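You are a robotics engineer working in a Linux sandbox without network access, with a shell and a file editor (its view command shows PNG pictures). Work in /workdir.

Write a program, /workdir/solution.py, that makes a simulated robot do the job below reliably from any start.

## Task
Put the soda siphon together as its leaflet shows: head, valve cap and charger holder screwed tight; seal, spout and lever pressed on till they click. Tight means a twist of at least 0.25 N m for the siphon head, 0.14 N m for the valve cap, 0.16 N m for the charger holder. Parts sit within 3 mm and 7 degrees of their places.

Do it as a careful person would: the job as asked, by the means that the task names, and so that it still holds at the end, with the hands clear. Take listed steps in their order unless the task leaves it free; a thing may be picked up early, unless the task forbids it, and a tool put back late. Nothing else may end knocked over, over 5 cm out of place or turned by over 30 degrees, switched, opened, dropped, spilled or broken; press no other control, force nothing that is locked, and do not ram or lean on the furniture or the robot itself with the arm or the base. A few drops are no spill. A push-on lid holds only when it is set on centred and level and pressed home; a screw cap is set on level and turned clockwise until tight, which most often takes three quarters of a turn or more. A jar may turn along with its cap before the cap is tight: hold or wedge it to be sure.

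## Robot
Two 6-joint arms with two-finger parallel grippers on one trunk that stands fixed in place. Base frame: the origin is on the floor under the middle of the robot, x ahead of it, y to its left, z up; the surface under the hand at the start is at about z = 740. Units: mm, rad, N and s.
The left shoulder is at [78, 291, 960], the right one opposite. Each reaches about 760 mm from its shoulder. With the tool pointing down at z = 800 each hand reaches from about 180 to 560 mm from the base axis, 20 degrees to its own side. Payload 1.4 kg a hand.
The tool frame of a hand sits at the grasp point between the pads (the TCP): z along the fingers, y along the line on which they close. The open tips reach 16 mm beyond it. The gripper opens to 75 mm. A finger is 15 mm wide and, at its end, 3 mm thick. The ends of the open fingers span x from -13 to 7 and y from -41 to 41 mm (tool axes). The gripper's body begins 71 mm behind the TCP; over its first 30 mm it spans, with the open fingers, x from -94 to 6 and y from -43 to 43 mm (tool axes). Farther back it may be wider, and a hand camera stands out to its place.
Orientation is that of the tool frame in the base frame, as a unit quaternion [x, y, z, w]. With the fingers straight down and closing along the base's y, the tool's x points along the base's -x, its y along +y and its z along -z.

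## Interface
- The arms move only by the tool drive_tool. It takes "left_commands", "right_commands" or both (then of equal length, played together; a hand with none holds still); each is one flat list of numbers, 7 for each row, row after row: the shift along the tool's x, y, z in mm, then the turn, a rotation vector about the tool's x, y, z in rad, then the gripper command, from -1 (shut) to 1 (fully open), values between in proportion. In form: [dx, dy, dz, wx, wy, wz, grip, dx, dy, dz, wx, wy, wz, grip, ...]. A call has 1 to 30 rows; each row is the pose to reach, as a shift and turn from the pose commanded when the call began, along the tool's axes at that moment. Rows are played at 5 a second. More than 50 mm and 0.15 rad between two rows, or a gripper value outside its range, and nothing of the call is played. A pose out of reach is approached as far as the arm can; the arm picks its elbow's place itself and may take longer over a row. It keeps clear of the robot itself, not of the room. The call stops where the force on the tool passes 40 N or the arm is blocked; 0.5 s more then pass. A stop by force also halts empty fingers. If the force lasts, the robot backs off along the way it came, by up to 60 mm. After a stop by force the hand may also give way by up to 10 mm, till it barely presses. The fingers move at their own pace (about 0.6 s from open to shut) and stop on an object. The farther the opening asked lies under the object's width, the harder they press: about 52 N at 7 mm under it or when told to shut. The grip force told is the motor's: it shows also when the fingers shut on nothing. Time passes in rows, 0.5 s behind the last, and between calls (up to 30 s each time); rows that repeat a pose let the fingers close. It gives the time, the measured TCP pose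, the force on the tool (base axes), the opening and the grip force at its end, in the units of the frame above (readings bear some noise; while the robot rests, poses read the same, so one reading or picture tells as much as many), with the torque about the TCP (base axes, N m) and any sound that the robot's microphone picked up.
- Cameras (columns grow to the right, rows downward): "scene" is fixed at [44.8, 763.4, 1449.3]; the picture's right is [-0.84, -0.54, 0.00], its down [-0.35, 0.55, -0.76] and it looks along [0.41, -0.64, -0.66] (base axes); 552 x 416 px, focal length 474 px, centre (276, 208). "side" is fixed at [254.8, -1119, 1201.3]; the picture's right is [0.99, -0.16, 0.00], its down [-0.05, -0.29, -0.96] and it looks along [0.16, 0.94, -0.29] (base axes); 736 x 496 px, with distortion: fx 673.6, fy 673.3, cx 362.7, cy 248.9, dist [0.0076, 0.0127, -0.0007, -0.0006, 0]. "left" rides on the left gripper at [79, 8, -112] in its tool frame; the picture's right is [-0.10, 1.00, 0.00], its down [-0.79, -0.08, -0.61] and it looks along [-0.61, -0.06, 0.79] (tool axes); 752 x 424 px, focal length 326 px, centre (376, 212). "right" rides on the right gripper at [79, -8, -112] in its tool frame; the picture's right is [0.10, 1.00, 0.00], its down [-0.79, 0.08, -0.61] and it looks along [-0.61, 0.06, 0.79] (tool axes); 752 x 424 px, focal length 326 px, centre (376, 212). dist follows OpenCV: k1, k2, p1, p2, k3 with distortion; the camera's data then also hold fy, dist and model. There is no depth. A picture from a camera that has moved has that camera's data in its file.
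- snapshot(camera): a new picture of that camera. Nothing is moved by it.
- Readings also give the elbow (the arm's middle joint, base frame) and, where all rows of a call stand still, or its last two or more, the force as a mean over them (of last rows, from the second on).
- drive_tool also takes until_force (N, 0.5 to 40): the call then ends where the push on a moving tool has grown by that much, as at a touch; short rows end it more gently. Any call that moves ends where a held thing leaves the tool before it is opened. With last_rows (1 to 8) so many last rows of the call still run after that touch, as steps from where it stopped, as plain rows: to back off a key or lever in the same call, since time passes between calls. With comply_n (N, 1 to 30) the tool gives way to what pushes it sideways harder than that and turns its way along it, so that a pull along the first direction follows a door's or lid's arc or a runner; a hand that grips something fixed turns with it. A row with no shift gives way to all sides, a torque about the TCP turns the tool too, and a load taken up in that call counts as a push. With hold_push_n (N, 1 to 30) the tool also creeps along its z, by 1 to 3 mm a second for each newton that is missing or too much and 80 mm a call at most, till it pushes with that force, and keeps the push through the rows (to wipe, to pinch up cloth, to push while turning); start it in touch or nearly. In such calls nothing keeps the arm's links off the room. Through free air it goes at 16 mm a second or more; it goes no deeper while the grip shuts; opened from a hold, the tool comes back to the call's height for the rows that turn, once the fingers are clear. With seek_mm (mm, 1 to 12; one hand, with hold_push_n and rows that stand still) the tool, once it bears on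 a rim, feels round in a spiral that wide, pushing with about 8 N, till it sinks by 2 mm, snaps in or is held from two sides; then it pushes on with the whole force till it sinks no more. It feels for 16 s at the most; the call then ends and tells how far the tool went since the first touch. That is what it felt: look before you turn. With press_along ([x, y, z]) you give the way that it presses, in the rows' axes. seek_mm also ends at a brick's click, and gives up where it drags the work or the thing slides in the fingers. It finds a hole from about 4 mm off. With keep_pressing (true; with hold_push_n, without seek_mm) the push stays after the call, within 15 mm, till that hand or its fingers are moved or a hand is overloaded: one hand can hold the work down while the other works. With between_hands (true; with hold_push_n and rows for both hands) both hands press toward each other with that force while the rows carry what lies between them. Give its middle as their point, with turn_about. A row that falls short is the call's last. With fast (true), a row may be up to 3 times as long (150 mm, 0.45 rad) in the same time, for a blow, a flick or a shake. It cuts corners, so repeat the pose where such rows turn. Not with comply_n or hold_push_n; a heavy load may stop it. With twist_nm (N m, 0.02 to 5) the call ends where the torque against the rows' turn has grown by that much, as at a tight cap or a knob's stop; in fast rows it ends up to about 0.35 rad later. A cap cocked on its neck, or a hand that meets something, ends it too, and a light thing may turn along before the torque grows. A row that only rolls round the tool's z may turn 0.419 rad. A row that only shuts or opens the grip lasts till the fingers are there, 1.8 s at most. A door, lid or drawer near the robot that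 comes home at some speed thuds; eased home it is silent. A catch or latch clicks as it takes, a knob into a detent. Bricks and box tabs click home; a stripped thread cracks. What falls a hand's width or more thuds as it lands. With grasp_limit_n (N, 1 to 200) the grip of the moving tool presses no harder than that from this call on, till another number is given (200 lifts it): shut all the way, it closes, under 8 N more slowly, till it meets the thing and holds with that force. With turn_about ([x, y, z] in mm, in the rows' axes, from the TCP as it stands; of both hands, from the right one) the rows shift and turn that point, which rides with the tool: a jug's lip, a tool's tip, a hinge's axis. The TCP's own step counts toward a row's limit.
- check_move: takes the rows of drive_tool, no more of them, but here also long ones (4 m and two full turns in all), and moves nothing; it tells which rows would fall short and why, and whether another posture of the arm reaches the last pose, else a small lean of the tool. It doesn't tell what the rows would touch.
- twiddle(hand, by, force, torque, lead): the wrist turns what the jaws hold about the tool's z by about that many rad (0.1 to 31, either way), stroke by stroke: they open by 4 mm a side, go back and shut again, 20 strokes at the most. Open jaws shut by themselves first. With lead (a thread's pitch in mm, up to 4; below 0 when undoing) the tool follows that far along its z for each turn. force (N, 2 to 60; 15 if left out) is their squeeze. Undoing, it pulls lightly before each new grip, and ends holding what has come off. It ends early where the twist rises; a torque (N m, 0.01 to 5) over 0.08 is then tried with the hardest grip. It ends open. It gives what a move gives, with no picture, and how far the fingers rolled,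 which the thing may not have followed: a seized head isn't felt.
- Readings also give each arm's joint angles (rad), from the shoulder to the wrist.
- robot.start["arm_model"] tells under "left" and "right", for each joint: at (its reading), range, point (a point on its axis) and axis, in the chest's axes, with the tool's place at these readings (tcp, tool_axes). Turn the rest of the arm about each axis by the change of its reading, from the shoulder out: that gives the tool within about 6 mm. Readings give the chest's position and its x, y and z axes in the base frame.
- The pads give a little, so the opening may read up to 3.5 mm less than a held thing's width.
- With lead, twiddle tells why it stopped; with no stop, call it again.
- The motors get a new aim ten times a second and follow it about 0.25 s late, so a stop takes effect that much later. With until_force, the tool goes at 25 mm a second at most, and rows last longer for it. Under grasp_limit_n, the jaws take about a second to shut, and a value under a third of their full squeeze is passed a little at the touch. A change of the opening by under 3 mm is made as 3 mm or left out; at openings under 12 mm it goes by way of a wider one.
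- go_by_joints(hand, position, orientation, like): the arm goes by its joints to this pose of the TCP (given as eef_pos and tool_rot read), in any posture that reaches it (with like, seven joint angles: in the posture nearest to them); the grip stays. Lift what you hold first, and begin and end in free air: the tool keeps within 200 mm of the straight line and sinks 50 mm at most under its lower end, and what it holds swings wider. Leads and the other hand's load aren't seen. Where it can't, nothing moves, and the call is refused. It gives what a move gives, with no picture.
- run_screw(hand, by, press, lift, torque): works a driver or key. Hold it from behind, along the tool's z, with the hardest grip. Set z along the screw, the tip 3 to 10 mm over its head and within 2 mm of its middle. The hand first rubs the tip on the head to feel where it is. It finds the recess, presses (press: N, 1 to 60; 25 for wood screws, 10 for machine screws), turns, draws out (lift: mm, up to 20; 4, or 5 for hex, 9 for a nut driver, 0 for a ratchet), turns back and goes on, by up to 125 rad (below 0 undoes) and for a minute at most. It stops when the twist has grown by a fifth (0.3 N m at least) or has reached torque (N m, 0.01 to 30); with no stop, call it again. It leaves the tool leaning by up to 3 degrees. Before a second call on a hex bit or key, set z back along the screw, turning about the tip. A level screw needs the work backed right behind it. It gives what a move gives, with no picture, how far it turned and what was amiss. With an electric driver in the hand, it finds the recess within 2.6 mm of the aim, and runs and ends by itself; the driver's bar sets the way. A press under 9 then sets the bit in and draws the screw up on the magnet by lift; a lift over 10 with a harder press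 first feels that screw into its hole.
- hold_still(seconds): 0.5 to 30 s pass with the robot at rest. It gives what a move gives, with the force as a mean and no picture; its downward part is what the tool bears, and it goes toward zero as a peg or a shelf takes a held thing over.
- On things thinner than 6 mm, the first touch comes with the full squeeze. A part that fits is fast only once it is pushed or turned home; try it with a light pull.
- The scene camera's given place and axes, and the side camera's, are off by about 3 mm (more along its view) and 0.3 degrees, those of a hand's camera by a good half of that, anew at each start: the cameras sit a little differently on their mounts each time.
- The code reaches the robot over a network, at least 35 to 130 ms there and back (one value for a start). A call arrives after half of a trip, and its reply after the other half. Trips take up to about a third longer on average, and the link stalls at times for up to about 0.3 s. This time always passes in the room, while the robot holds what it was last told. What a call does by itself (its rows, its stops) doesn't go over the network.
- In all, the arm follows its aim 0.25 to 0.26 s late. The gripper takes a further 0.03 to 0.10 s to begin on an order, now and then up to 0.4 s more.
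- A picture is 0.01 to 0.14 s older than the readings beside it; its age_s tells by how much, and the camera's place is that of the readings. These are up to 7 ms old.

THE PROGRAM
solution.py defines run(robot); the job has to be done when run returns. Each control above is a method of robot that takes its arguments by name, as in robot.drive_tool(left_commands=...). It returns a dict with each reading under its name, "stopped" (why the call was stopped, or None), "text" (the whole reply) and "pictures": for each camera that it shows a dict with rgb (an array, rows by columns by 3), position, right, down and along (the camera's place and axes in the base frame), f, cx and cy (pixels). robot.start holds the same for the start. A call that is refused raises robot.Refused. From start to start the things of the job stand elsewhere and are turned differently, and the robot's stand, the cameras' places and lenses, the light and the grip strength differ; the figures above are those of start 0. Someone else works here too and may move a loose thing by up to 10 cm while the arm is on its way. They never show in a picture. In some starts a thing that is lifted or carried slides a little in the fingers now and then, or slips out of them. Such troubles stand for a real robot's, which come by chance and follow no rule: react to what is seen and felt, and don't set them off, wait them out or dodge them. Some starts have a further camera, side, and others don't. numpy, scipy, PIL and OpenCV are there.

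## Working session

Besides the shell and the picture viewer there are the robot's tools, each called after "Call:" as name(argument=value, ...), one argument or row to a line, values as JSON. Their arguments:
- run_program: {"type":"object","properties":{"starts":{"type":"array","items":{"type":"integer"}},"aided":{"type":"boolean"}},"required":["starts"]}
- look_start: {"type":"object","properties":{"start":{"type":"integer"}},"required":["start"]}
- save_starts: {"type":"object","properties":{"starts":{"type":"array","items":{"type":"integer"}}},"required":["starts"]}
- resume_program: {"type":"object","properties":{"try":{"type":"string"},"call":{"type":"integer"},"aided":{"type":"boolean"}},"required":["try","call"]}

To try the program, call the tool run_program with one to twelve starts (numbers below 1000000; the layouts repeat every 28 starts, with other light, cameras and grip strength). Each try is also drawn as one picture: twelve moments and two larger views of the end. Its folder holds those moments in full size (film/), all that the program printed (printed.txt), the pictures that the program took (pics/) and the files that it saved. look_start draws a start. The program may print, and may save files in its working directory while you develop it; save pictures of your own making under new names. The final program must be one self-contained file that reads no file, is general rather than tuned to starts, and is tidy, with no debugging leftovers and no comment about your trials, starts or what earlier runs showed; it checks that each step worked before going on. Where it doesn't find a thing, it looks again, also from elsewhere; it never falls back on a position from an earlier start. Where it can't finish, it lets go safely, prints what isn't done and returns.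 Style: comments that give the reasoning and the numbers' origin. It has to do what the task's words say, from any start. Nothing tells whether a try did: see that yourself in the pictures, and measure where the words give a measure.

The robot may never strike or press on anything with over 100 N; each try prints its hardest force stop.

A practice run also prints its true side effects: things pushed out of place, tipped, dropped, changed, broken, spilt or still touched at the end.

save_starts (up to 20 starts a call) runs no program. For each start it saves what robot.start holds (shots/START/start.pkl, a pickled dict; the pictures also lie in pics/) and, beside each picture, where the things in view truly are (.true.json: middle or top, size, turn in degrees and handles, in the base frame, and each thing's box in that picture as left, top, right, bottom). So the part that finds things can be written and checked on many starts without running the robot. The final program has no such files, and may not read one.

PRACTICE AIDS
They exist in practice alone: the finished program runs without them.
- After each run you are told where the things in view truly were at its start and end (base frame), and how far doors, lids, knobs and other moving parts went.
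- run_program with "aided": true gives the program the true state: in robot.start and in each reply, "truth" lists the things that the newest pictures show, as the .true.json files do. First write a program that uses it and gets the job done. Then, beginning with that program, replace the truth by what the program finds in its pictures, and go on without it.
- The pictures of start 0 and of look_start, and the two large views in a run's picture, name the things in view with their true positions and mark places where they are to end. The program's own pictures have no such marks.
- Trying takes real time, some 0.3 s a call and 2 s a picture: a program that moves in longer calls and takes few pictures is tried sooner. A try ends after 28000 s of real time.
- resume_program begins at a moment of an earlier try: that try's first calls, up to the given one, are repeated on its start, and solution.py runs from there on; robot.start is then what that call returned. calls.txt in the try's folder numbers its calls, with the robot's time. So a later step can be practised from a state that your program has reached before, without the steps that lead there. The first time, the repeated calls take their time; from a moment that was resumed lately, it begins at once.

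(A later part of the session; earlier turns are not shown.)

```bash
cd /workdir; ls; wc -l src/*.py
```

```text
pics
runs
shots
solution.py
src
start0
tools
view
   287 src/a_geometry.py
    88 src/b_parts.py
   149 src/c_arm.py
   143 src/d_belief.py
   222 src/e_pictures.py
   323 src/f_sight.py
   237 src/g_motion.py
   338 src/h_plans.py
   399 src/i_skills.py
   203 src/j_fasten.py
   127 src/k_job.py
    93 src/z_debug.py
  2609 total
```

```bash
cd /workdir; cat src/a_geometry.py src/b_parts.py src/c_arm.py
```

```text
import contextlib
import functools
import itertools
import math
from dataclasses import dataclass

import cv2
import numpy as np
from scipy.sparse.csgraph import dijkstra
from scipy.spatial import ConvexHull, cKDTree
from scipy.spatial.transform import Rotation


# ---------------------------------------------------------------------------
# Poses: 4 x 4 matrices, in mm
# ---------------------------------------------------------------------------

UP = np.array([0.0, 0.0, 1.0])
TABLE = 740.0  # height of the table, from the task


def unit(v):
    return v / np.linalg.norm(v, axis=-1, keepdims=True)


def rot(vector):
    """Rotation matrix of a rotation vector."""
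    return cv2.Rodrigues(np.asarray(vector, float))[0]


def rotvec(R):
    return cv2.Rodrigues(np.ascontiguousarray(R[:3, :3]))[0].ravel()


def pose(p=(0, 0, 0), R=None):
    T = np.eye(4)
    T[:3, 3] = p
    if R is not None:
        T[:3, :3] = R[:3, :3]
    return T


def turn(axis, degrees):
    """A turn about the x, y or z axis, as a pose."""
    c, s = math.cos(math.radians(degrees)), math.sin(math.radians(degrees))
    i, j = {"x": (1, 2), "y": (2, 0), "z": (0, 1)}[axis]
    T = np.eye(4)
    T[i, i], T[i, j], T[j, i], T[j, j] = c, -s, s, c
    return T


@functools.cache
def spins(step):
    return np.array([turn("z", degrees) for degrees in range(0, 360, step)])


def shift(x=0.0, y=0.0, z=0.0):
    return pose((x, y, z))


def inv(T):
    return pose(-T[:3, :3].T @ T[:3, 3], T[:3, :3].T)


def apply(T, points):
    return np.asarray(points, float) @ T[:3, :3].T + T[:3, 3]


def nudge(T, d):
    """T shifted by d[:3] and turned about its own origin by d[3:], in the outer axes."""
    return pose(T[:3, 3] + d[:3], rot(d[3:]) @ T[:3, :3])


def gap(A, B):
    """The six numbers d for which nudge(A, d) is B."""
    return np.r_[B[:3, 3] - A[:3, 3], rotvec(B[:3, :3] @ A[:3, :3].T)]


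def adjoint(T):
    """Carries a twist (shift, turn) given in the frame T to one about the outer origin."""
    (x, y, z), R = T[:3, 3], T[:3, :3]
    A = np.zeros((6, 6))
    A[:3, :3] = A[3:, 3:] = R
    A[:3, 3:] = np.array([[0, -z, y], [z, 0, -x], [-y, x, 0]]) @ R
    return A


def moved(T, twist):
    """T moved by a twist given in its own frame."""
    return T @ pose(twist[:3], rot(twist[3:]))


def blend(A, B, share):
    return nudge(A, gap(A, B) * share)


def angle(u, v):
    """Degrees between two directions."""
    return math.degrees(math.atan2(np.linalg.norm(np.cross(u, v)), np.dot(u, v)))


def swing(u, v):
    """The least rotation that takes direction u to direction v."""
    axis = np.cross(u, v)
    if np.linalg.norm(axis) < 1e-9:
        axis = np.cross(u, (0.6, 0.8, 0.0) if abs(u[2]) > 0.5 else UP)
    return rot(unit(axis) * math.radians(angle(u, v)))


def heading(v):
    return math.degrees(math.atan2(v[1], v[0]))


def wrap(degrees):
    return (degrees + 180) % 360 - 180


# ---------------------------------------------------------------------------
# Shapes: unions of turned profiles and convex blocks
# ---------------------------------------------------------------------------

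class Lathe:
    """A profile of (radius, height) corners turned about an axis; it runs from below, outward, up."""

    def __init__(self, colour, profile, at=(0, 0, 0), axis=UP, creases=True):
        self.colour, self.profile = colour, np.array(profile, float)
        self.frame = pose(at, swing(UP, unit(np.array(axis, float))))
        self.size = math.hypot(2 * self.profile[:, 0].max(), np.ptp(self.profile[:, 1]))
        step = np.diff(self.profile, axis=0)
        slope = np.arctan2(step[:, 1], step[:, 0])
        bend = np.abs(wrap(np.degrees(slope - np.roll(slope, 1))))
        # Corners that bend by under 50 degrees are shaded smoothly and show only in the outline.
        self.rings = [(*c, step[i - 1], step[i], creases and bend[i] > 50)
                      for i, c in enumerate(self.profile[:-1]) if c[0] > 0]

    def cast(self, eye, rays):
        """Distance along each ray to the first of the cone faces."""
        eye = (eye - self.frame[:3, 3]) @ self.frame[:3, :3]
        rays = rays @ self.frame[:3, :3]
        (r0, z0), (dr, dz) = self.profile[:-1].T, np.diff(self.profile, axis=0).T
        oo, od, rise = eye[:2] @ eye[:2], (rays[:, :2] @ eye[:2])[:, None], rays[:, 2:]
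        dd = 1 - rise ** 2
        a, b = dz * r0 + dr * (eye[2] - z0), dr * rise
        best = np.full(len(rays), np.inf)
        with np.errstate(invalid="ignore", divide="ignore"):
            root = np.abs(dz) * np.sqrt(dz ** 2 * (od ** 2 - dd * oo) + dd * a * a - 2 * a * b * od + b * b * oo)
            for sign in (-1, 1):
                t = (a * b - dz ** 2 * od + sign * root) / (dz ** 2 * dd - b * b)
                r, z = np.sqrt(oo + t * (2 * od + t * dd)) - r0, eye[2] + t * rise - z0
                along = (r * dr + z * dz) / (dr ** 2 + dz ** 2)
                hit = (t > 0) & (along >= 0) & (along <= 1) & (np.abs(r * dz - z * dr) < 0.01)
                best = np.minimum(best, np.where(hit, t, np.inf).min(axis=1))
        return best

    def edges(self, eye, step):
        """Points and tangents of the rings and of the outline as seen from the eye."""
        eye = (eye - self.frame[:3, 3]) @ self.frame[:3, :3]
        found = [np.zeros((6, 0))]
        for r, z, before, after, crease in self.rings:
            count = min(max(int(2 * np.pi * r / step), 8), 72)
            a = np.arange(count) * (2 * np.pi / count)
            c, s = np.cos(a), np.sin(a)
            out, up = eye[0] * c + eye[1] * s - r, eye[2] - z
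            outline = (before[1] * out - before[0] * up) * (after[1] * out - after[0] * up) < 0
            found.append(np.array([r * c, r * s, 0 * a + z, -s, c, 0 * a])[:, outline | crease])
        for (r0, z0), (dr, dz) in zip(self.profile, np.diff(self.profile, axis=0)):
            reach, a, length = dz * math.hypot(eye[0], eye[1]), dz * r0 + dr * (eye[2] - z0), math.hypot(dr, dz)
            if reach > abs(a):
                count = min(max(int(length / step), 1), 40)
                share = (np.arange(count) + 0.5) / count
                for sign in (-1, 1):
                    at = math.atan2(eye[1], eye[0]) + sign * math.acos(a / reach)
                    c, s, r, one = math.cos(at), math.sin(at), r0 + share * dr, np.full(count, 1 / length)
                    found.append(np.array([r * c, r * s, z0 + share * dz, dr * c * one, dr * s * one, dz * one]))
        found = np.hstack(found).T
        return apply(self.frame, found[:, :3]), found[:, 3:] @ self.frame[:3, :3].T

    def skin(self, step):
        """Points all over the surface, at most a step apart."""
        points = []
        for a, b in zip(self.profile, self.profile[1:]):
            for r, z in np.linspace(a, b, int(np.linalg.norm(b - a) / step) + 1, endpoint=False):
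                at = np.linspace(0, 2 * np.pi, int(2 * np.pi * r / step) + 3, endpoint=False)
                points.append(np.c_[r * np.cos(at), r * np.sin(at), 0 * at + z])
        return apply(self.frame, np.vstack(points))


class Block:
    """The convex hull of some corners."""

    def __init__(self, colour, corners):
        hull = ConvexHull(np.array(corners, float))
        self.colour, self.corners, self.facets = colour, hull.points, hull.simplices
        self.planes, self.size = np.unique(hull.equations.round(5), axis=0), np.linalg.norm(np.ptp(hull.points, axis=0))
        sides = [(hull.points[np.delete(facet, k)], hull.equations[[i, j]])
                 for i, facet in enumerate(hull.simplices) for k, j in enumerate(hull.neighbors[i])
                 if i < j and hull.equations[i, :3] @ hull.equations[j, :3] < 0.9999]
        self.ends, self.faces = (np.array(column) for column in zip(*sides))

    def cast(self, eye, rays):
        facing = rays @ self.planes[:, :3].T
        with np.errstate(invalid="ignore", divide="ignore"):
            t = -(self.planes @ np.r_[eye, 1]) / facing
        enter, leave = np.where(facing < 0, t, 0).max(axis=1), np.where(facing >= 0, t, np.inf).min(axis=1)
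        return np.where((enter > 0) & (enter <= leave), enter, np.inf)

    def edges(self, eye, step):
        outline = (self.faces[..., :3] @ eye + self.faces[..., 3]).prod(axis=1) < 0
        sharp = self.faces[..., :3].prod(axis=1).sum(axis=1) < 0.6
        starts, ways = self.ends[:, 0], self.ends[:, 1] - self.ends[:, 0]
        counts = np.minimum(np.linalg.norm(ways, axis=1) / step, 40).astype(int) * (outline | sharp)
        side = np.repeat(np.arange(len(counts)), counts)
        share = (np.arange(len(side)) - (np.cumsum(counts) - counts)[side] + 0.5) / counts[side]
        return starts[side] + share[:, None] * ways[side], unit(ways[side])

    def skin(self, step):
        points = []
        for a, b, c in self.corners[self.facets]:
            n = int(max(np.linalg.norm(b - a), np.linalg.norm(c - a), np.linalg.norm(c - b)) / step) + 1
            i, j = np.triu_indices(n + 1)
            points.append(a + i[:, None] / n * (b - a) + (n - j)[:, None] / n * (c - a))
        return np.vstack(points)


def box(colour, x, y, z):
    return Block(colour, [(a, b, c) for a in x for b in y for c in z])


def ring(colour, inner, outer, low, high, at=(0, 0, 0)):
    return Lathe(colour, [(inner, low), (outer, low), (outer, high), (inner, high)] + [(inner, low)] * int(inner > 0), at)


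def thinned(points, step):
    """One point of each cell of a grid."""
    return points[np.unique(np.floor(points / step), axis=0, return_index=True)[1]]


class Shape:
    def __init__(self, *solids, step=5.0):
        self.solids = solids
        points = np.vstack([s.skin(step) for s in solids])
        self.skin = np.vstack([thinned(points, step * 0.7), thinned(points[ConvexHull(points).vertices], step * 0.4)])
        self.middle = (points.min(axis=0) + points.max(axis=0)) / 2
        self.radius = np.linalg.norm(self.skin - self.middle, axis=1).max() + 1

    def cast(self, T, eye, rays):
        """For rays from the eye to this shape at pose T: the distance to it, and its colour there."""
        eye, rays = (eye - T[:3, 3]) @ T[:3, :3], rays @ T[:3, :3]
        depth, colour = np.full(len(rays), np.inf), np.zeros(len(rays), int)
        to = self.middle - eye
        near = np.flatnonzero(to @ to - np.maximum(rays @ to, 0) ** 2 < self.radius ** 2)
        if len(near):
            t = np.array([s.cast(eye, rays[near]) for s in self.solids])
            depth[near] = t.min(axis=0)
            colour[near] = np.array([s.colour for s in self.solids])[t.argmin(axis=0)] * np.isfinite(depth[near])
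        return depth, colour

    def edges(self, T, eye, step):
        """Edge points and tangents in the shape's own frame, hidden ones included; sparser on large solids."""
        found = [s.edges((eye - T[:3, 3]) @ T[:3, :3], max(step, s.size / 36)) for s in self.solids]
        return np.vstack([p for p, _ in found]), np.vstack([t for _, t in found])


class Assembly:
    """Several (shape, pose) bodies that show in a picture as one shape."""

    def __init__(self, bodies):
        self.bodies, self.solids = bodies, [solid for shape, _ in bodies for solid in shape.solids]
        self.middle = np.mean([apply(at, shape.middle) for shape, at in bodies], axis=0)
        self.radius = max(shape.radius for shape, _ in bodies)

    def cast(self, T, eye, rays):
        return cast([(shape, T @ at) for shape, at in self.bodies], eye, rays)

    def edges(self, T, eye, step):
        found = [(at, *shape.edges(T @ at, eye, step)) for shape, at in self.bodies]
        return np.vstack([apply(at, p) for at, p, _ in found]), np.vstack([t @ at[:3, :3].T for at, _, t in found])


def cast(bodies, eye, rays):
    """Distance and colour of the nearest of some (shape, pose) bodies along each ray."""
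    depth, colour = np.full(len(rays), np.inf), np.zeros(len(rays), int)
    for shape, T in bodies:
        d, c = shape.cast(T, eye, rays)
        colour = np.where(d < depth, c, colour)
        depth = np.minimum(d, depth)
    return depth, colour


# ---------------------------------------------------------------------------
# The parts. Each is drawn upright as it is fitted, its origin at the middle of its lower end.
# Sizes (mm) were measured by fitting these outlines to close pictures from several sides.
# ---------------------------------------------------------------------------

NOTHING, BLUE, RED, ORANGE, YELLOW, BRASS, GREEN, BLACK, WHITE, SLATE, METAL, THREAD, WOOD, PAPER, ROBOT = range(15)


def tube(colour, radius, a, b):
    """A round rod from a to b."""
    length = math.dist(a, b)
    return Lathe(colour, [(0, 0), (radius, 0), (radius, length), (0, length)], a, np.subtract(b, a), creases=False)


def head_arm(degrees, length, half_width, rounding):
    """One of the three flat arms of the head, with rounded corners at its end."""
    plan = [(10, half_width)] + [(length - rounding * (1 - math.cos(a)), half_width - rounding * (1 - math.sin(a)))
                                 for a in np.radians([0, 30, 60, 90])]
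    corners = [(x, side * y, z) for x, y in plan for side in (-1, 1) for z in (29.2, 39.95)]
    return Block(GREEN, apply(turn("z", degrees), corners))


def head_pin(at):
    return Lathe(BRASS, [(0, 40), (3.8, 40), (3.8, 49.6), (2.9, 51.4), (0, 51.4)], at)


INLET, SPOUT_PIN, LEVER_PIN = (51.4, 0, 0), (-37.7, 0, 0), (0, 32.6, 0)
SPOUT_PATH = [(x, 0, z) for x, z in ((0, 19.2), (0, 24.9), (2.3, 29.3), (7.5, 31.4), (25.8, 31.4), (31.4, 28.5), (46, 5.4))]

SHAPES = {
    "bottle": Shape(ring(BLACK, 0, 44.6, 0, 17),
                    Lathe(METAL, [(0, 1), (44, 1), *[(17 + 27 * math.cos(a), 119.5 + 38.3 * math.sin(a))
                                                     for a in np.radians(range(0, 91, 15))], (0, 157.8)], creases=False),
                    ring(METAL, 12.9, 17.6, 157.8, 171), ring(THREAD, 12.9, 17.7, 171, 185), step=7),
    "collar": Shape(ring(BLUE, 18.5, 28, 0, 9)),
    "sleeve": Shape(Lathe(WHITE, [(8.7, 0), (12.3, 0), (12.3, 56), (17.4, 56), (17.4, 59.1), (8.7, 59.1), (8.7, 0)])),
    "riser": Shape(Lathe(YELLOW, [(0, 0), (4, 0), (4, 157.5), (8.4, 172.3), (15.8, 172.3), (15.8, 175.4), (4.9, 175.4),
                                  (4.7, 178.3), (3.3, 180), (0, 180)])),
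    "gasket": Shape(ring(RED, 5.7, 17, 0, 5.9)),
    "head": Shape(Lathe(GREEN, [(0, 26), (18.5, 26), (18.5, 0), (23.2, 0), (23.2, 40), (0, 40)]),
                  ring(BRASS, 6.7, 11.2, 40, 62), ring(BRASS, 9.9, 13.3, 40, 49.2, INLET),
                  head_pin(SPOUT_PIN), head_pin(LEVER_PIN),
                  head_arm(0, 64.1, 14.1, 7), head_arm(180, 48.3, 11.3, 5), head_arm(90, 42.1, 8.5, 6), step=4),
    "piston": Shape(Lathe(BRASS, [(0, 0), (6.3, 0), (6.3, 6.7), (2.4, 6.7), (2.4, 33), (1.8, 35.6), (0, 35.6)]), step=3),
    "spring": Shape(ring(METAL, 4.4, 5.6, 0, 12.8), step=3),
    "cap": Shape(Lathe(BLACK, [(12, 0), (16, 0), (16, 15), (3.3, 15), (3.3, 12.5), (12, 12.5), (12, 0)]), step=4),
    "spout": Shape(Lathe(METAL, [(0, 14), (4, 14), (4, 0), (7.7, 0), (7.7, 19.2), (0, 19.2)]),
                   *[tube(METAL, 4.9, a, b) for a, b in zip(SPOUT_PATH, SPOUT_PATH[1:])], step=4),
    "seal": Shape(ring(ORANGE, 4.3, 9.5, 0, 9.7), step=3),
    "charger": Shape(Lathe(SLATE, [(0, 0), (4.2, 0), (4.2, 9.8), (8.9, 18), (8.9, 55.6), (7.4, 61), (4.4, 64),
                                   (0, 64)]), step=4),
    "holder": Shape(Lathe(GREEN, [(0, 69), (11.2, 68.9), (11.2, 12), (14.2, 11.9), (14.2, 0), (17.3, 0), (17.3, 12.3),
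                                  (14.8, 12.4), (14.8, 68), (10, 73), (0, 73)])),
    "lever": Shape(Lathe(BLACK, [(0, 14), (4, 14), (4, 0), (7.9, 0), (7.9, 44), (0, 44)]),
                   Block(BLACK, [(x, side * w, z) for x, w in ((0, 7), (73, 10.3), (77, 6.2))
                                 for side in (-1, 1) for z in (37.4, 43.8)]), step=4),
    # Not parts, but in the way: the draining block, and the A3 leaflet that leans back by 27 degrees.
    "block": Shape(box(WOOD, (-90, 90), (-28, 28), (0, 38)), step=8),
    "leaflet": Shape(Block(PAPER, [(x + d, y, z) for x, z in ((0, 0), (134, 265)) for d in (0, 2) for y in (-210, 210)]),
                     step=14),
}

ROUND = set(SHAPES) - {"head", "spout", "lever", "block", "leaflet"}

# How each may rest on the table, as its turn about its x axis; the usual way first. The odd angles
# are those of a part lying on its wide end and its narrow one.
RESTS = {
    "bottle": [0], "collar": [0], "sleeve": [0, 84.8, 180], "riser": [86], "gasket": [0], "head": [0],
    "piston": [0, 98.4], "spring": [0, 90], "cap": [0, 180, 90], "spout": [92, -92], "seal": [0, 90],
    "charger": [0, 90], "holder": [92.6, 0], "lever": [90, -90], "block": [0], "leaflet": [0],
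}

# The rests in which a part may be set down on its way: it stays put, and can be taken up again.
SETTLED = {name: RESTS[name] if name in ("spout", "lever") else RESTS[name][:1] for name in RESTS} | {
    "sleeve": [0, 84.8], "charger": [90], "holder": [92.6, 0], "cap": [0, 90], "piston": [0, 98.4]}


def lowest(name, T):
    return apply(T, SHAPES[name].skin)[:, 2].min()


def resting(name, tilt, x, y, degrees):
    """The pose of a thing on the table with its middle over (x, y)."""
    T = turn("z", degrees) @ turn("x", tilt)
    middle = apply(T, SHAPES[name].middle)
    return shift(x - middle[0], y - middle[1], TABLE - lowest(name, T)) @ T


# ---------------------------------------------------------------------------
# The arms. Link lengths and joint ranges are those of robot.start["arm_model"].
# ---------------------------------------------------------------------------

SIDE = {"left": 1, "right": -1}
OTHER = {"left": "right", "right": "left"}
UPPER_ARM, FOREARM, FOREARM_BEND, WRIST = 264.0, math.hypot(245, 60), math.atan2(60, 245), 74.0
WRIST_TO_TCP = np.array([44.0, 0.0, 166.3])
JOINT_LOW = np.array([-2.583, -1.536, 0.035, -1.536, 0.035, -2.059])
JOINT_HIGH = np.array([3.019, 2.059, 3.054, 1.536, 3.107, 2.059])
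DOWN = np.diag([-1.0, 1.0, -1.0, 1.0])  # fingers straight down, camera on the robot's side
OPEN = 75.0


def shoulder(hand):
    return np.array([60.0, 300.0 * SIDE[hand], 960.0])


def chain(hand, q):
    """The tool's pose, and a point and the axis of each joint."""
    side = SIDE[hand]
    q1, q2, q3, q4, q5, q6 = np.degrees(q)
    one = pose(shoulder(hand)) @ turn("z", -side * q1)
    two = one @ shift(x=20) @ turn("y", q2)
    three = two @ shift(z=UPPER_ARM) @ turn("y", q3 - 90)
    four = three @ shift(245, 0, 60) @ turn("y", q4 - 90)
    five = four @ shift(z=-WRIST) @ turn("x", side * (q5 - 90))
    points = np.array([T[:3, 3] for T in (one, two, three, four, five, five)])
    axes = np.array([-side * UP, one[:3, 1], one[:3, 1], one[:3, 1], side * four[:3, 0], side * five[:3, 2]])
    return five @ turn("z", side * q6) @ DOWN @ pose(WRIST_TO_TCP), points, axes


def joints(hand, T):
    """The joint angles for a tool pose, or for an array of them. Out of reach, the elbow passes its limit."""
    side = SIDE[hand]
    x, y, z = np.moveaxis(T[..., :3, 3] - T[..., :3, :3] @ WRIST_TO_TCP - shoulder(hand), -1, 0)
    bearing = np.arctan2(y, x)
    c, s, M = np.cos(bearing), np.sin(bearing), np.moveaxis(T @ DOWN, (-2, -1), (0, 1))
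    ahead, across = c * M[0] + s * M[1], c * M[1] - s * M[0]
    pitch, lean = np.arctan2(ahead[2], M[2, 2]), np.arcsin(np.clip(-across[2], -1, 1))
    out, up = np.hypot(x, y) - 20 + WRIST * np.sin(pitch), z + WRIST * np.cos(pitch)
    cosine = (out ** 2 + up ** 2 - UPPER_ARM ** 2 - FOREARM ** 2) / (2 * UPPER_ARM * FOREARM)
    elbow = np.arccos(np.clip(cosine, -1, 1)) - 2 * np.maximum(cosine - 1, 0)
    q2 = np.arctan2(out, up) - np.arctan2(FOREARM * np.sin(elbow), UPPER_ARM + FOREARM * np.cos(elbow))
    q3 = elbow + FOREARM_BEND
    return np.stack([-side * bearing, q2, q3, pitch - q2 - q3 + np.pi, np.pi / 2 + side * lean,
                     side * np.arctan2(across[0], across[1])], axis=-1)


def outreach(q):
    """How far the wrist is from the first joint's axis, near which the arm would have to swing round."""
    _, q2, q3, q4, _, _ = np.moveaxis(q, -1, 0)
    return 20 + UPPER_ARM * np.sin(q2) + FOREARM * np.sin(q2 + q3 - FOREARM_BEND) + WRIST * np.sin(q2 + q3 + q4)


def leeway(q):
    """How far (rad) a posture is from a joint's limit, the straight arm or the first axis; below zero beyond."""
    return np.min([np.minimum(q - JOINT_LOW, JOINT_HIGH - q).min(axis=-1), (q[..., 2] - FOREARM_BEND) / 2,
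                   (outreach(q) - 85) / 200], axis=0)


# N m per rad by which each joint is commanded beyond where it stands, measured by pressing on the table.
# The two large joints are set lower than that, for what the links give besides.
STIFFNESS = np.array([400, 260, 220, 14, 12.5, 9])


def leading(hand, T, force):
    """The pose to command so that the fingertips, held at T, push with a force."""
    if not force.any():
        return T
    q = joints(hand, T)
    _, points, axes = chain(hand, q)
    return chain(hand, q + np.cross(axes, apply(T, (0, 0, 12)) - points) @ force / 1000 / STIFFNESS)[0]


# One sigma of each joint's offset (rad), and of the shoulder's place (mm) and tilt (rad).
OFFSETS, SHOULDER_ERROR = np.array([0.01, 0.012, 0.02, 0.03, 0.03, 0.03]), np.array([7, 2, 2, 0.003, 0.01, 0.003])
# The joints give under the gripper's weight by about so many rad for each 100 mm of its lever, give or take half.
SAG, SAG_TERMS = np.array([0, 0.0025, 0.003, 0.012, 0.012, 0.012]), slice(30, 36)


def error_terms(hand, q):
    """The ways in which the tool may truly lie off its reading: twists about the base origin, one sigma each.

    The sizes come from comparing pictures with readings in many postures: every joint has an offset
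    of 1 to 2 degrees and a smaller share that grows with its angle, the wrist sags under the
    gripper, and the shoulder may sit up to a centimetre off.
    """
    T, points, axes = chain(hand, q)
    spins = np.hstack([np.cross(points, axes), axes])
    swung = q - (0, 0.5, 1.5, 0.8, 1.57, 0)
    weight = np.cross(apply(T, (-30, 0, -100)) - points, -UP) / 100
    sag = (weight * axes).sum(axis=1)
    factors = [OFFSETS, 0.008 * np.sin(swung), 0.008 * (1 - np.cos(swung)), 0.002 * np.sin(2 * swung),
               sag * SAG / 2]
    terms = [spins * f[:, None] for f in factors]
    terms.insert(1, adjoint(pose(shoulder(hand))).T * SHOULDER_ERROR[:, None])
    terms.append(adjoint(T).T * np.array([1, 1, 1, 0.002, 0.002, 0.002])[:, None])
    return np.vstack(terms).T


def camera_mount(hand):
    """Where the hand's camera sits in the tool frame, from the task."""
    s = SIDE[hand]
    right, along = unit(np.array([-0.0965 * s, 0.9953, 0.0008 * s])), unit(np.array([-0.6096, -0.0598 * s, 0.7905]))
    down = unit(np.cross(along, right))
    return pose((79.3, 8 * s, -112.2), np.c_[np.cross(down, along), down, along])


# A finger's sections as (z, x of its back, thickness), measured in pictures; its front lies at x = 6.
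FINGER_SECTIONS = [(16, -3.4, 1.9), (8.8, -11.7, 3.8), (-12.3, -26.6, 7.5), (-38, -43.9, 18.3), (-54, -64, 25),
                   (-71, -94, 25)]


def finger_blocks(side):
    def section(z, back, thick):
        return [(6, 0, z), (6, side * thick, z), (back, 0, z), (back, side * min(thick, 3), z)]
    return [Block(ROBOT, section(*a) + section(*b)) for a, b in zip(FINGER_SECTIONS, FINGER_SECTIONS[1:])]


def palm_solids(hand):
    """The gripper's body, its motors, and the camera on its stalk, as the other hand's camera shows them."""
    return [box(ROBOT, (-100, 8), (-48, 48), (-92, -68)), ring(ROBOT, 0, 31, -200, -92, (-44, 0, 0)),
            box(ROBOT, (-14, 75), (-12, 12), (-130, -120)),
            Block(ROBOT, apply(camera_mount(hand), box(ROBOT, (-15, 15), (-15, 15), (-28, -1)).corners))]


FINGERS = {side: Shape(*finger_blocks(side), step=3) for side in (-1, 1)}
FINGERTIPS = {side: Shape(*finger_blocks(side)[:3]) for side in (-1, 1)}
PALMS = {hand: Shape(*palm_solids(hand), step=10) for hand in SIDE}

# The plate that carries the arms, the mast and the shoulders, as check_move feels them.
TRUNK = Shape(box(ROBOT, (-20, 150), (-460, 460), (780, 848)), box(ROBOT, (-20, 45), (-70, 70), (848, 1400)),
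              *[ring(ROBOT, 0, 50, 848, 1000, shoulder(hand) * (1, 1, 0)) for hand in SIDE], step=14)
TRUNK_TREE = cKDTree(TRUNK.skin)


def gripper(hand, T, opening):
    """The (shape, pose) bodies of a hand."""
    return [(FINGERS[side], T @ shift(y=side * opening / 2)) for side in (-1, 1)] + [(PALMS[hand], T)]


def limbs(hand, q):
    """Middles and radii of balls that cover the forearm, the wrist and the motor that stands out from it."""
    _, points, axes = chain(hand, q)
    return (np.vstack([np.linspace(points[2], points[3], 7), points[4] + np.outer((0, 40, 75), SIDE[hand] * axes[4])]),
            np.r_[np.linspace(75, 42, 7), 40, 42, 44])
```

```bash
cd /workdir; cat src/g_motion.py
```

```text
# ---------------------------------------------------------------------------
# Keeping clear of things, and moving
# ---------------------------------------------------------------------------

class Trouble(Exception):
    """A step didn't go as it should. The caller makes things safe and tries again."""


class NoWay(Trouble):
    """An arm can't get to where it should, and hasn't set out."""


BALL = unit(Shape(box(ROBOT, (-1, 1), (-1, 1), (-1, 1)), step=0.6).skin)
LEVERS = np.array([750, 700, 500, 300, 230, 150])  # the most that a point of the hand moves per rad of each joint
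NEAR, FAR = 14.0, 50.0  # clearance beyond this doesn't matter to a hand at work, and to one on its way
PARKED = (300, 430, 1030, 30, 14)


def aimed(hand, x, y, z, yaw, lean):
    """A tool pose of the left hand, or its mirror image for the right one."""
    return shift(x, SIDE[hand] * y, z) @ turn("z", SIDE[hand] * yaw) @ turn("y", -lean) @ DOWN


@functools.cache
def hand_points(hand, opening, coarse):
    """Points over a hand and the margin that each needs: none at the fingertips, 6 mm from the palm back."""
    points = np.vstack([apply(T, shape.skin) for shape, T in gripper(hand, pose(), opening)])
    tips = points[:, 2] > -25
    points = np.vstack([thinned(points[tips], 6 if coarse else 2.5), thinned(points[~tips], 14 if coarse else 10)])
    return points, np.interp(points[:, 2], (-70, -15), (6, 0))


class Room:
    """All that one arm and its load have to keep clear of, as a cloud of points. The other may yet sink by drop."""

    def __init__(self, sight, hand, *but, drop=0):
        self.sight, self.hand, other = sight, hand, OTHER[hand]
        names = [name for name in sight.things() if name not in but]
        clouds = {name: apply(sight.pose(name), SHAPES[name].skin) for name in names}
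        load = [clouds.pop(name) for name in names if sight.root(name) == hand]
        self.load = thinned(apply(inv(sight.pose(hand)), np.vstack(load)), 5) if load else np.zeros((0, 3))
        if other not in but:
            arm = np.vstack([apply(sight.pose(other), hand_points(other, round(sight.opening[other]), False)[0])]
                            + [middle + radius * BALL for middle, radius in zip(*limbs(other, sight.q[other]))]
                            + [clouds.pop(name) for name in names if sight.root(name) == other])
            clouds[other] = np.vstack([arm - sunk * UP for sunk in np.linspace(0, drop, math.ceil(drop / 15) + 1)])
        self.tree = cKDTree(np.vstack([TRUNK.skin, *clouds.values()]))

    def clearance(self, T, q, opening, travelling=False):
        """The least distance to anything. The table and the load count only for a travelling arm."""
        (points, margins), (middles, radii) = hand_points(self.hand, round(opening), travelling), limbs(self.hand, q)
        if travelling:
            points, margins = np.vstack([points, self.load]), np.r_[margins, np.zeros(len(self.load))]
        points = apply(T, points)
        above, far = min(points[:, 2].min(), (middles[:, 2] - radii).min()) - self.sight.floor, FAR if travelling else NEAR
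        gaps = [far, (self.tree.query(points, distance_upper_bound=far + 6)[0] - margins).min(),
                (self.tree.query(middles)[0] - radii).min(), above / 2 if travelling else far * (above > 0.7)]
        if points[:, 0].min() < 220 + far:
            # The robot goes by its readings, and keeps some 20 mm between its trunk and the hand as if that were open.
            read = apply(chain(self.hand, q)[0], hand_points(self.hand, OPEN, True)[0])
            gaps.append(TRUNK_TREE.query(read, distance_upper_bound=far + 20)[0].min() - 20)
        return min(gaps)

    def clearance_at(self, q):
        T = self.sight.corrected(self.hand, chain(self.hand, q)[0], error_terms(self.hand, q))
        return self.clearance(T, q, self.sight.opening[self.hand], True)

    def route(self, start, end, margins):
        """Joint angles to pass through on a short way that keeps clear, less only near its ends.

        It is sought once for each of the margins, among ever more postures.
        """
        ends = [(q, self.clearance_at(q) - 1.5) for q in (start, end)]
        inmost = min(100, outreach(start) - 10, outreach(end) - 10)

        def slack(q):
            needed = min(margin, *[spare + margin / 400 * np.abs(q - at) @ LEVERS for at, spare in ends])
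            return min(self.clearance_at(q) - needed, outreach(q) - inmost)

        def passable(a, b):
            if any(slack(a + (b - a) * share) < 0 for share in (0.15, 0.5, 0.85, 0.05, 0.3, 0.7)):
                return False
            way, length = 0, np.abs(b - a) @ LEVERS + 1e-6
            while way < length:
                spare = slack(a + (b - a) * way / length)
                if spare < 0:
                    return False
                way += spare + 8
            return True

        nodes, fresh, chance = [start, end], [joints(self.hand, aimed(self.hand, *PARKED))], self.sight.chance
        for q, up, back in itertools.product((start, end), (0, 60, 140), (0, 30, 70)):
            fresh.append(joints(self.hand, shift(z=up) @ chain(self.hand, q)[0] @ shift(z=-back)))
        known = {}
        for margin in margins:
            # The wrist's joints may meet their stops 0.1 rad before their readings do.
            nodes += [q for q in np.clip(fresh, JOINT_LOW + 0.14, JOINT_HIGH - 0.14)
                      if q[2] > FOREARM_BEND + 0.15 and chain(self.hand, q)[0][0, 3] > 170 and slack(q) > 0]
            cost = np.linalg.norm((np.array(nodes)[:, None] - nodes) * LEVERS, axis=2) + 80
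            while True:
                total, before = dijkstra(cost, indices=1, return_predecessors=True)
                if np.isinf(total[0]):
                    break
                path = [0]
                while path[-1] != 1:
                    path.append(before[path[-1]])
                # The first and the last leg are the likeliest to be barred.
                legs = list(zip(path, path[1:]))
                for i, j in [legs[0], legs[-1][::-1], *legs[1:-1]]:
                    key = (min(i, j), max(i, j), margin)
                    if key not in known:
                        known[key] = passable(nodes[i], nodes[j])
                    if not known[key]:
                        cost[i, j] = cost[j, i] = np.inf
                        break
                else:
                    return [nodes[i] for i in path]
            fresh = [start + (end - start) * share + chance.normal(0, 0.2 if share in (0, 1) else 0.4, 6)
                     for share in (*[0, 1] * 10, *chance.random(15))]
        raise NoWay(f"there is no clear way for the {self.hand} arm")


class Arms(Sight):
    """Moves the hands to where they are truly wanted, as far as the arms' errors are known."""

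    def __init__(self, robot):
        super().__init__()
        self.robot, self.grip, self.chance = robot, dict.fromkeys(SIDE, OPEN), np.random.default_rng(0)
        self.force = {hand: np.zeros(3) for hand in SIDE}  # what each hand is made to push with
        self.floor = TABLE + 185  # till the table has been seen, the bottle may stand anywhere
        self.clicked = False
        self.take(robot.start)

    def take(self, reply):
        self.last = reply
        self.clicked |= any(sound in reply.get("heard", "") for sound in ("snap", "click"))
        for hand in SIDE:
            T = pose(reply[hand + "_eef_pos"], Rotation.from_quat(reply[hand + "_tool_rot"]).as_matrix())
            self.note(hand, T, np.delete(reply[hand + "_joint angles"], 2))
            self.opening[hand] = reply[hand + "_gripper_width"]
        return reply

    def snap(self, hand):
        return self.develop(hand, self.robot.snapshot(camera=hand)["pictures"][hand])

    def play(self, hand, readings, force=None, **options):
        """Sends the tool through poses as it reads them, and changes its push to a force on the way.

        The poses count from the present reading, so a sag or a push stays.
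        """
        forces = np.linspace(self.force[hand], self.force[hand] if force is None else force, len(readings) + 1)
        sent, *goals = [leading(hand, T, push) for T, push in zip([self.read[hand], *readings], forces)]
        grip = 2 * self.grip[hand] / OPEN - 1
        rows = [float(value) for T in inv(sent) @ goals for value in (*T[:3, 3], *rotvec(T), grip)]
        reply = self.take(self.robot.drive_tool(**{hand + "_commands": rows}, **options))
        # After a stop the robot commands the pose that it reads, which ends any push.
        self.force[hand] = forces[-1] * (not reply["stopped"])
        return reply

    def bear(self, hand, force):
        """Pushes with a force on what the hand touches or holds."""
        return self.play(hand, [self.read[hand]] * (2 + int(np.linalg.norm(force - self.force[hand]) / 3)), force)

    def follow(self, hand, way, pace):
        """Follows a way (from 0..1 to a reading) at so many mm a row, easing in and out; nothing may stop it."""
        marks = [way(share) for share in np.linspace(0, 1, 9)]
        steps = np.array([gap(a, b) for a, b in zip(marks, marks[1:])]).reshape(-1, 2, 3)
        count = int(8 * (np.linalg.norm(steps, axis=2) / (pace, 0.0028 * pace)).max() * np.pi / 2) + 1
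        shares = np.r_[(1 - np.cos(np.linspace(0, np.pi, count + 1))) / 2, 1]
        for rows in np.array_split(np.arange(1, len(shares)), len(shares) // 24 + 1):
            poses = np.array([way(share) for share in shares[rows[0] - 1:rows[-1] + 1]])
            reply = self.play(hand, poses[1:])
            if reply["stopped"]:
                raise Trouble(f"the {hand} arm was stopped")
            if np.linalg.norm(gap(self.read[hand], poses[-1])[:3]) > 25:
                # The soft wrist may be held back by centimetres without a stop; the rows are then taken back.
                if "out of reach" not in reply["text"]:
                    self.play(hand, self.read[hand] @ inv(poses[-1]) @ poses[-2::-1])
                raise Trouble(f"the {hand} arm was held back")

    def slide(self, hand, goal, pace=20.0):
        """Moves the tool along a straight line."""
        start = self.pose(hand)
        if min(leeway(self.posture(hand, blend(start, goal, share))) for share in (0.5, 1)) < -0.03:
            raise Trouble(f"the {hand} arm can't reach where it should")
        self.follow(hand, lambda share: self.reading_for(hand, blend(start, goal, share)), pace)

    def withdraw(self, hand, far):
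        """Draws the tool straight back, as much of the way as the arm can."""
        goals = self.pose(hand) @ np.array([shift(z=-back) for back in np.linspace(0, far, 8)])
        self.slide(hand, goals[np.cumprod(leeway(self.posture(hand, goals[1:])) > -0.015).sum()])

    def step(self, hand, way, pace=3.0, **options):
        """Shifts the tool from where it was last sent, without turning it."""
        count = min(int(np.linalg.norm(way) / pace) + 1, 28)
        shares = [*np.arange(1, count + 1) / count, 1]
        return self.play(hand, [pose(share * np.array(way)) @ self.read[hand] for share in shares], **options)

    def spin(self, hand, middle, degrees, **options):
        """Turns the tool clockwise about an upright axis; tells how far it went."""
        start = self.pose(hand)
        self.play(hand, [self.reading_for(hand, pose(middle) @ turn("z", -a) @ pose(-middle) @ start)
                         for a in np.linspace(0, degrees, int(abs(degrees) / 6) + 2)[1:]], **options)
        return -math.degrees(gap(start, self.pose(hand))[5])

    def settle(self, hand, goal, point=(0, 0, 12), within=0.5):
        """Brings a point of the tool near its goal.

        Friction lets each move land some 0.4 mm off by chance, so only a share of each miss is made up for.
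        """
        for _ in range(6):
            miss = apply(goal, point) - apply(self.pose(hand), point)
            if np.linalg.norm(miss * (1, 1, 0.6)) < within:
                break
            self.step(hand, miss * np.interp(np.linalg.norm(miss), (1, 3), (0.5, 0.9)))

    def travel(self, hand, goal, opening=None, margins=(20, 20, 20, 13, 13, 13, 9, 9)):
        """Takes the tool to a goal by a way that is clear, and sets the fingers at whichever end there is room."""
        end, room = joints(hand, self.reading_for(hand, goal)), Room(self, hand)
        if leeway(end) < -0.02:
            raise NoWay(f"the {hand} arm can't reach where it should")
        here, behind = (room.clearance_at(joints(hand, self.read[hand] @ shift(z=-back))) for back in (0, 35))
        if not len(room.load) and here < 8 and behind > here + 3:
            self.withdraw(hand, 35)
        if opening and opening != self.grip[hand] and room.clearance(self.pose(hand), self.q[hand], opening, True) > 8:
            self.fingers(hand, opening)
        for b in room.route(joints(hand, self.read[hand]), end, margins)[1:]:
            a = joints(hand, self.read[hand])
            self.follow(hand, lambda share: chain(hand, a + (b - a) * share)[0], 40.0)
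        if opening and opening != self.grip[hand]:
            self.fingers(hand, opening)

    def fingers(self, hand, opening, **options):
        self.grip[hand] = min(opening, OPEN)
        self.play(hand, [self.read[hand]] * 3, **options)
```

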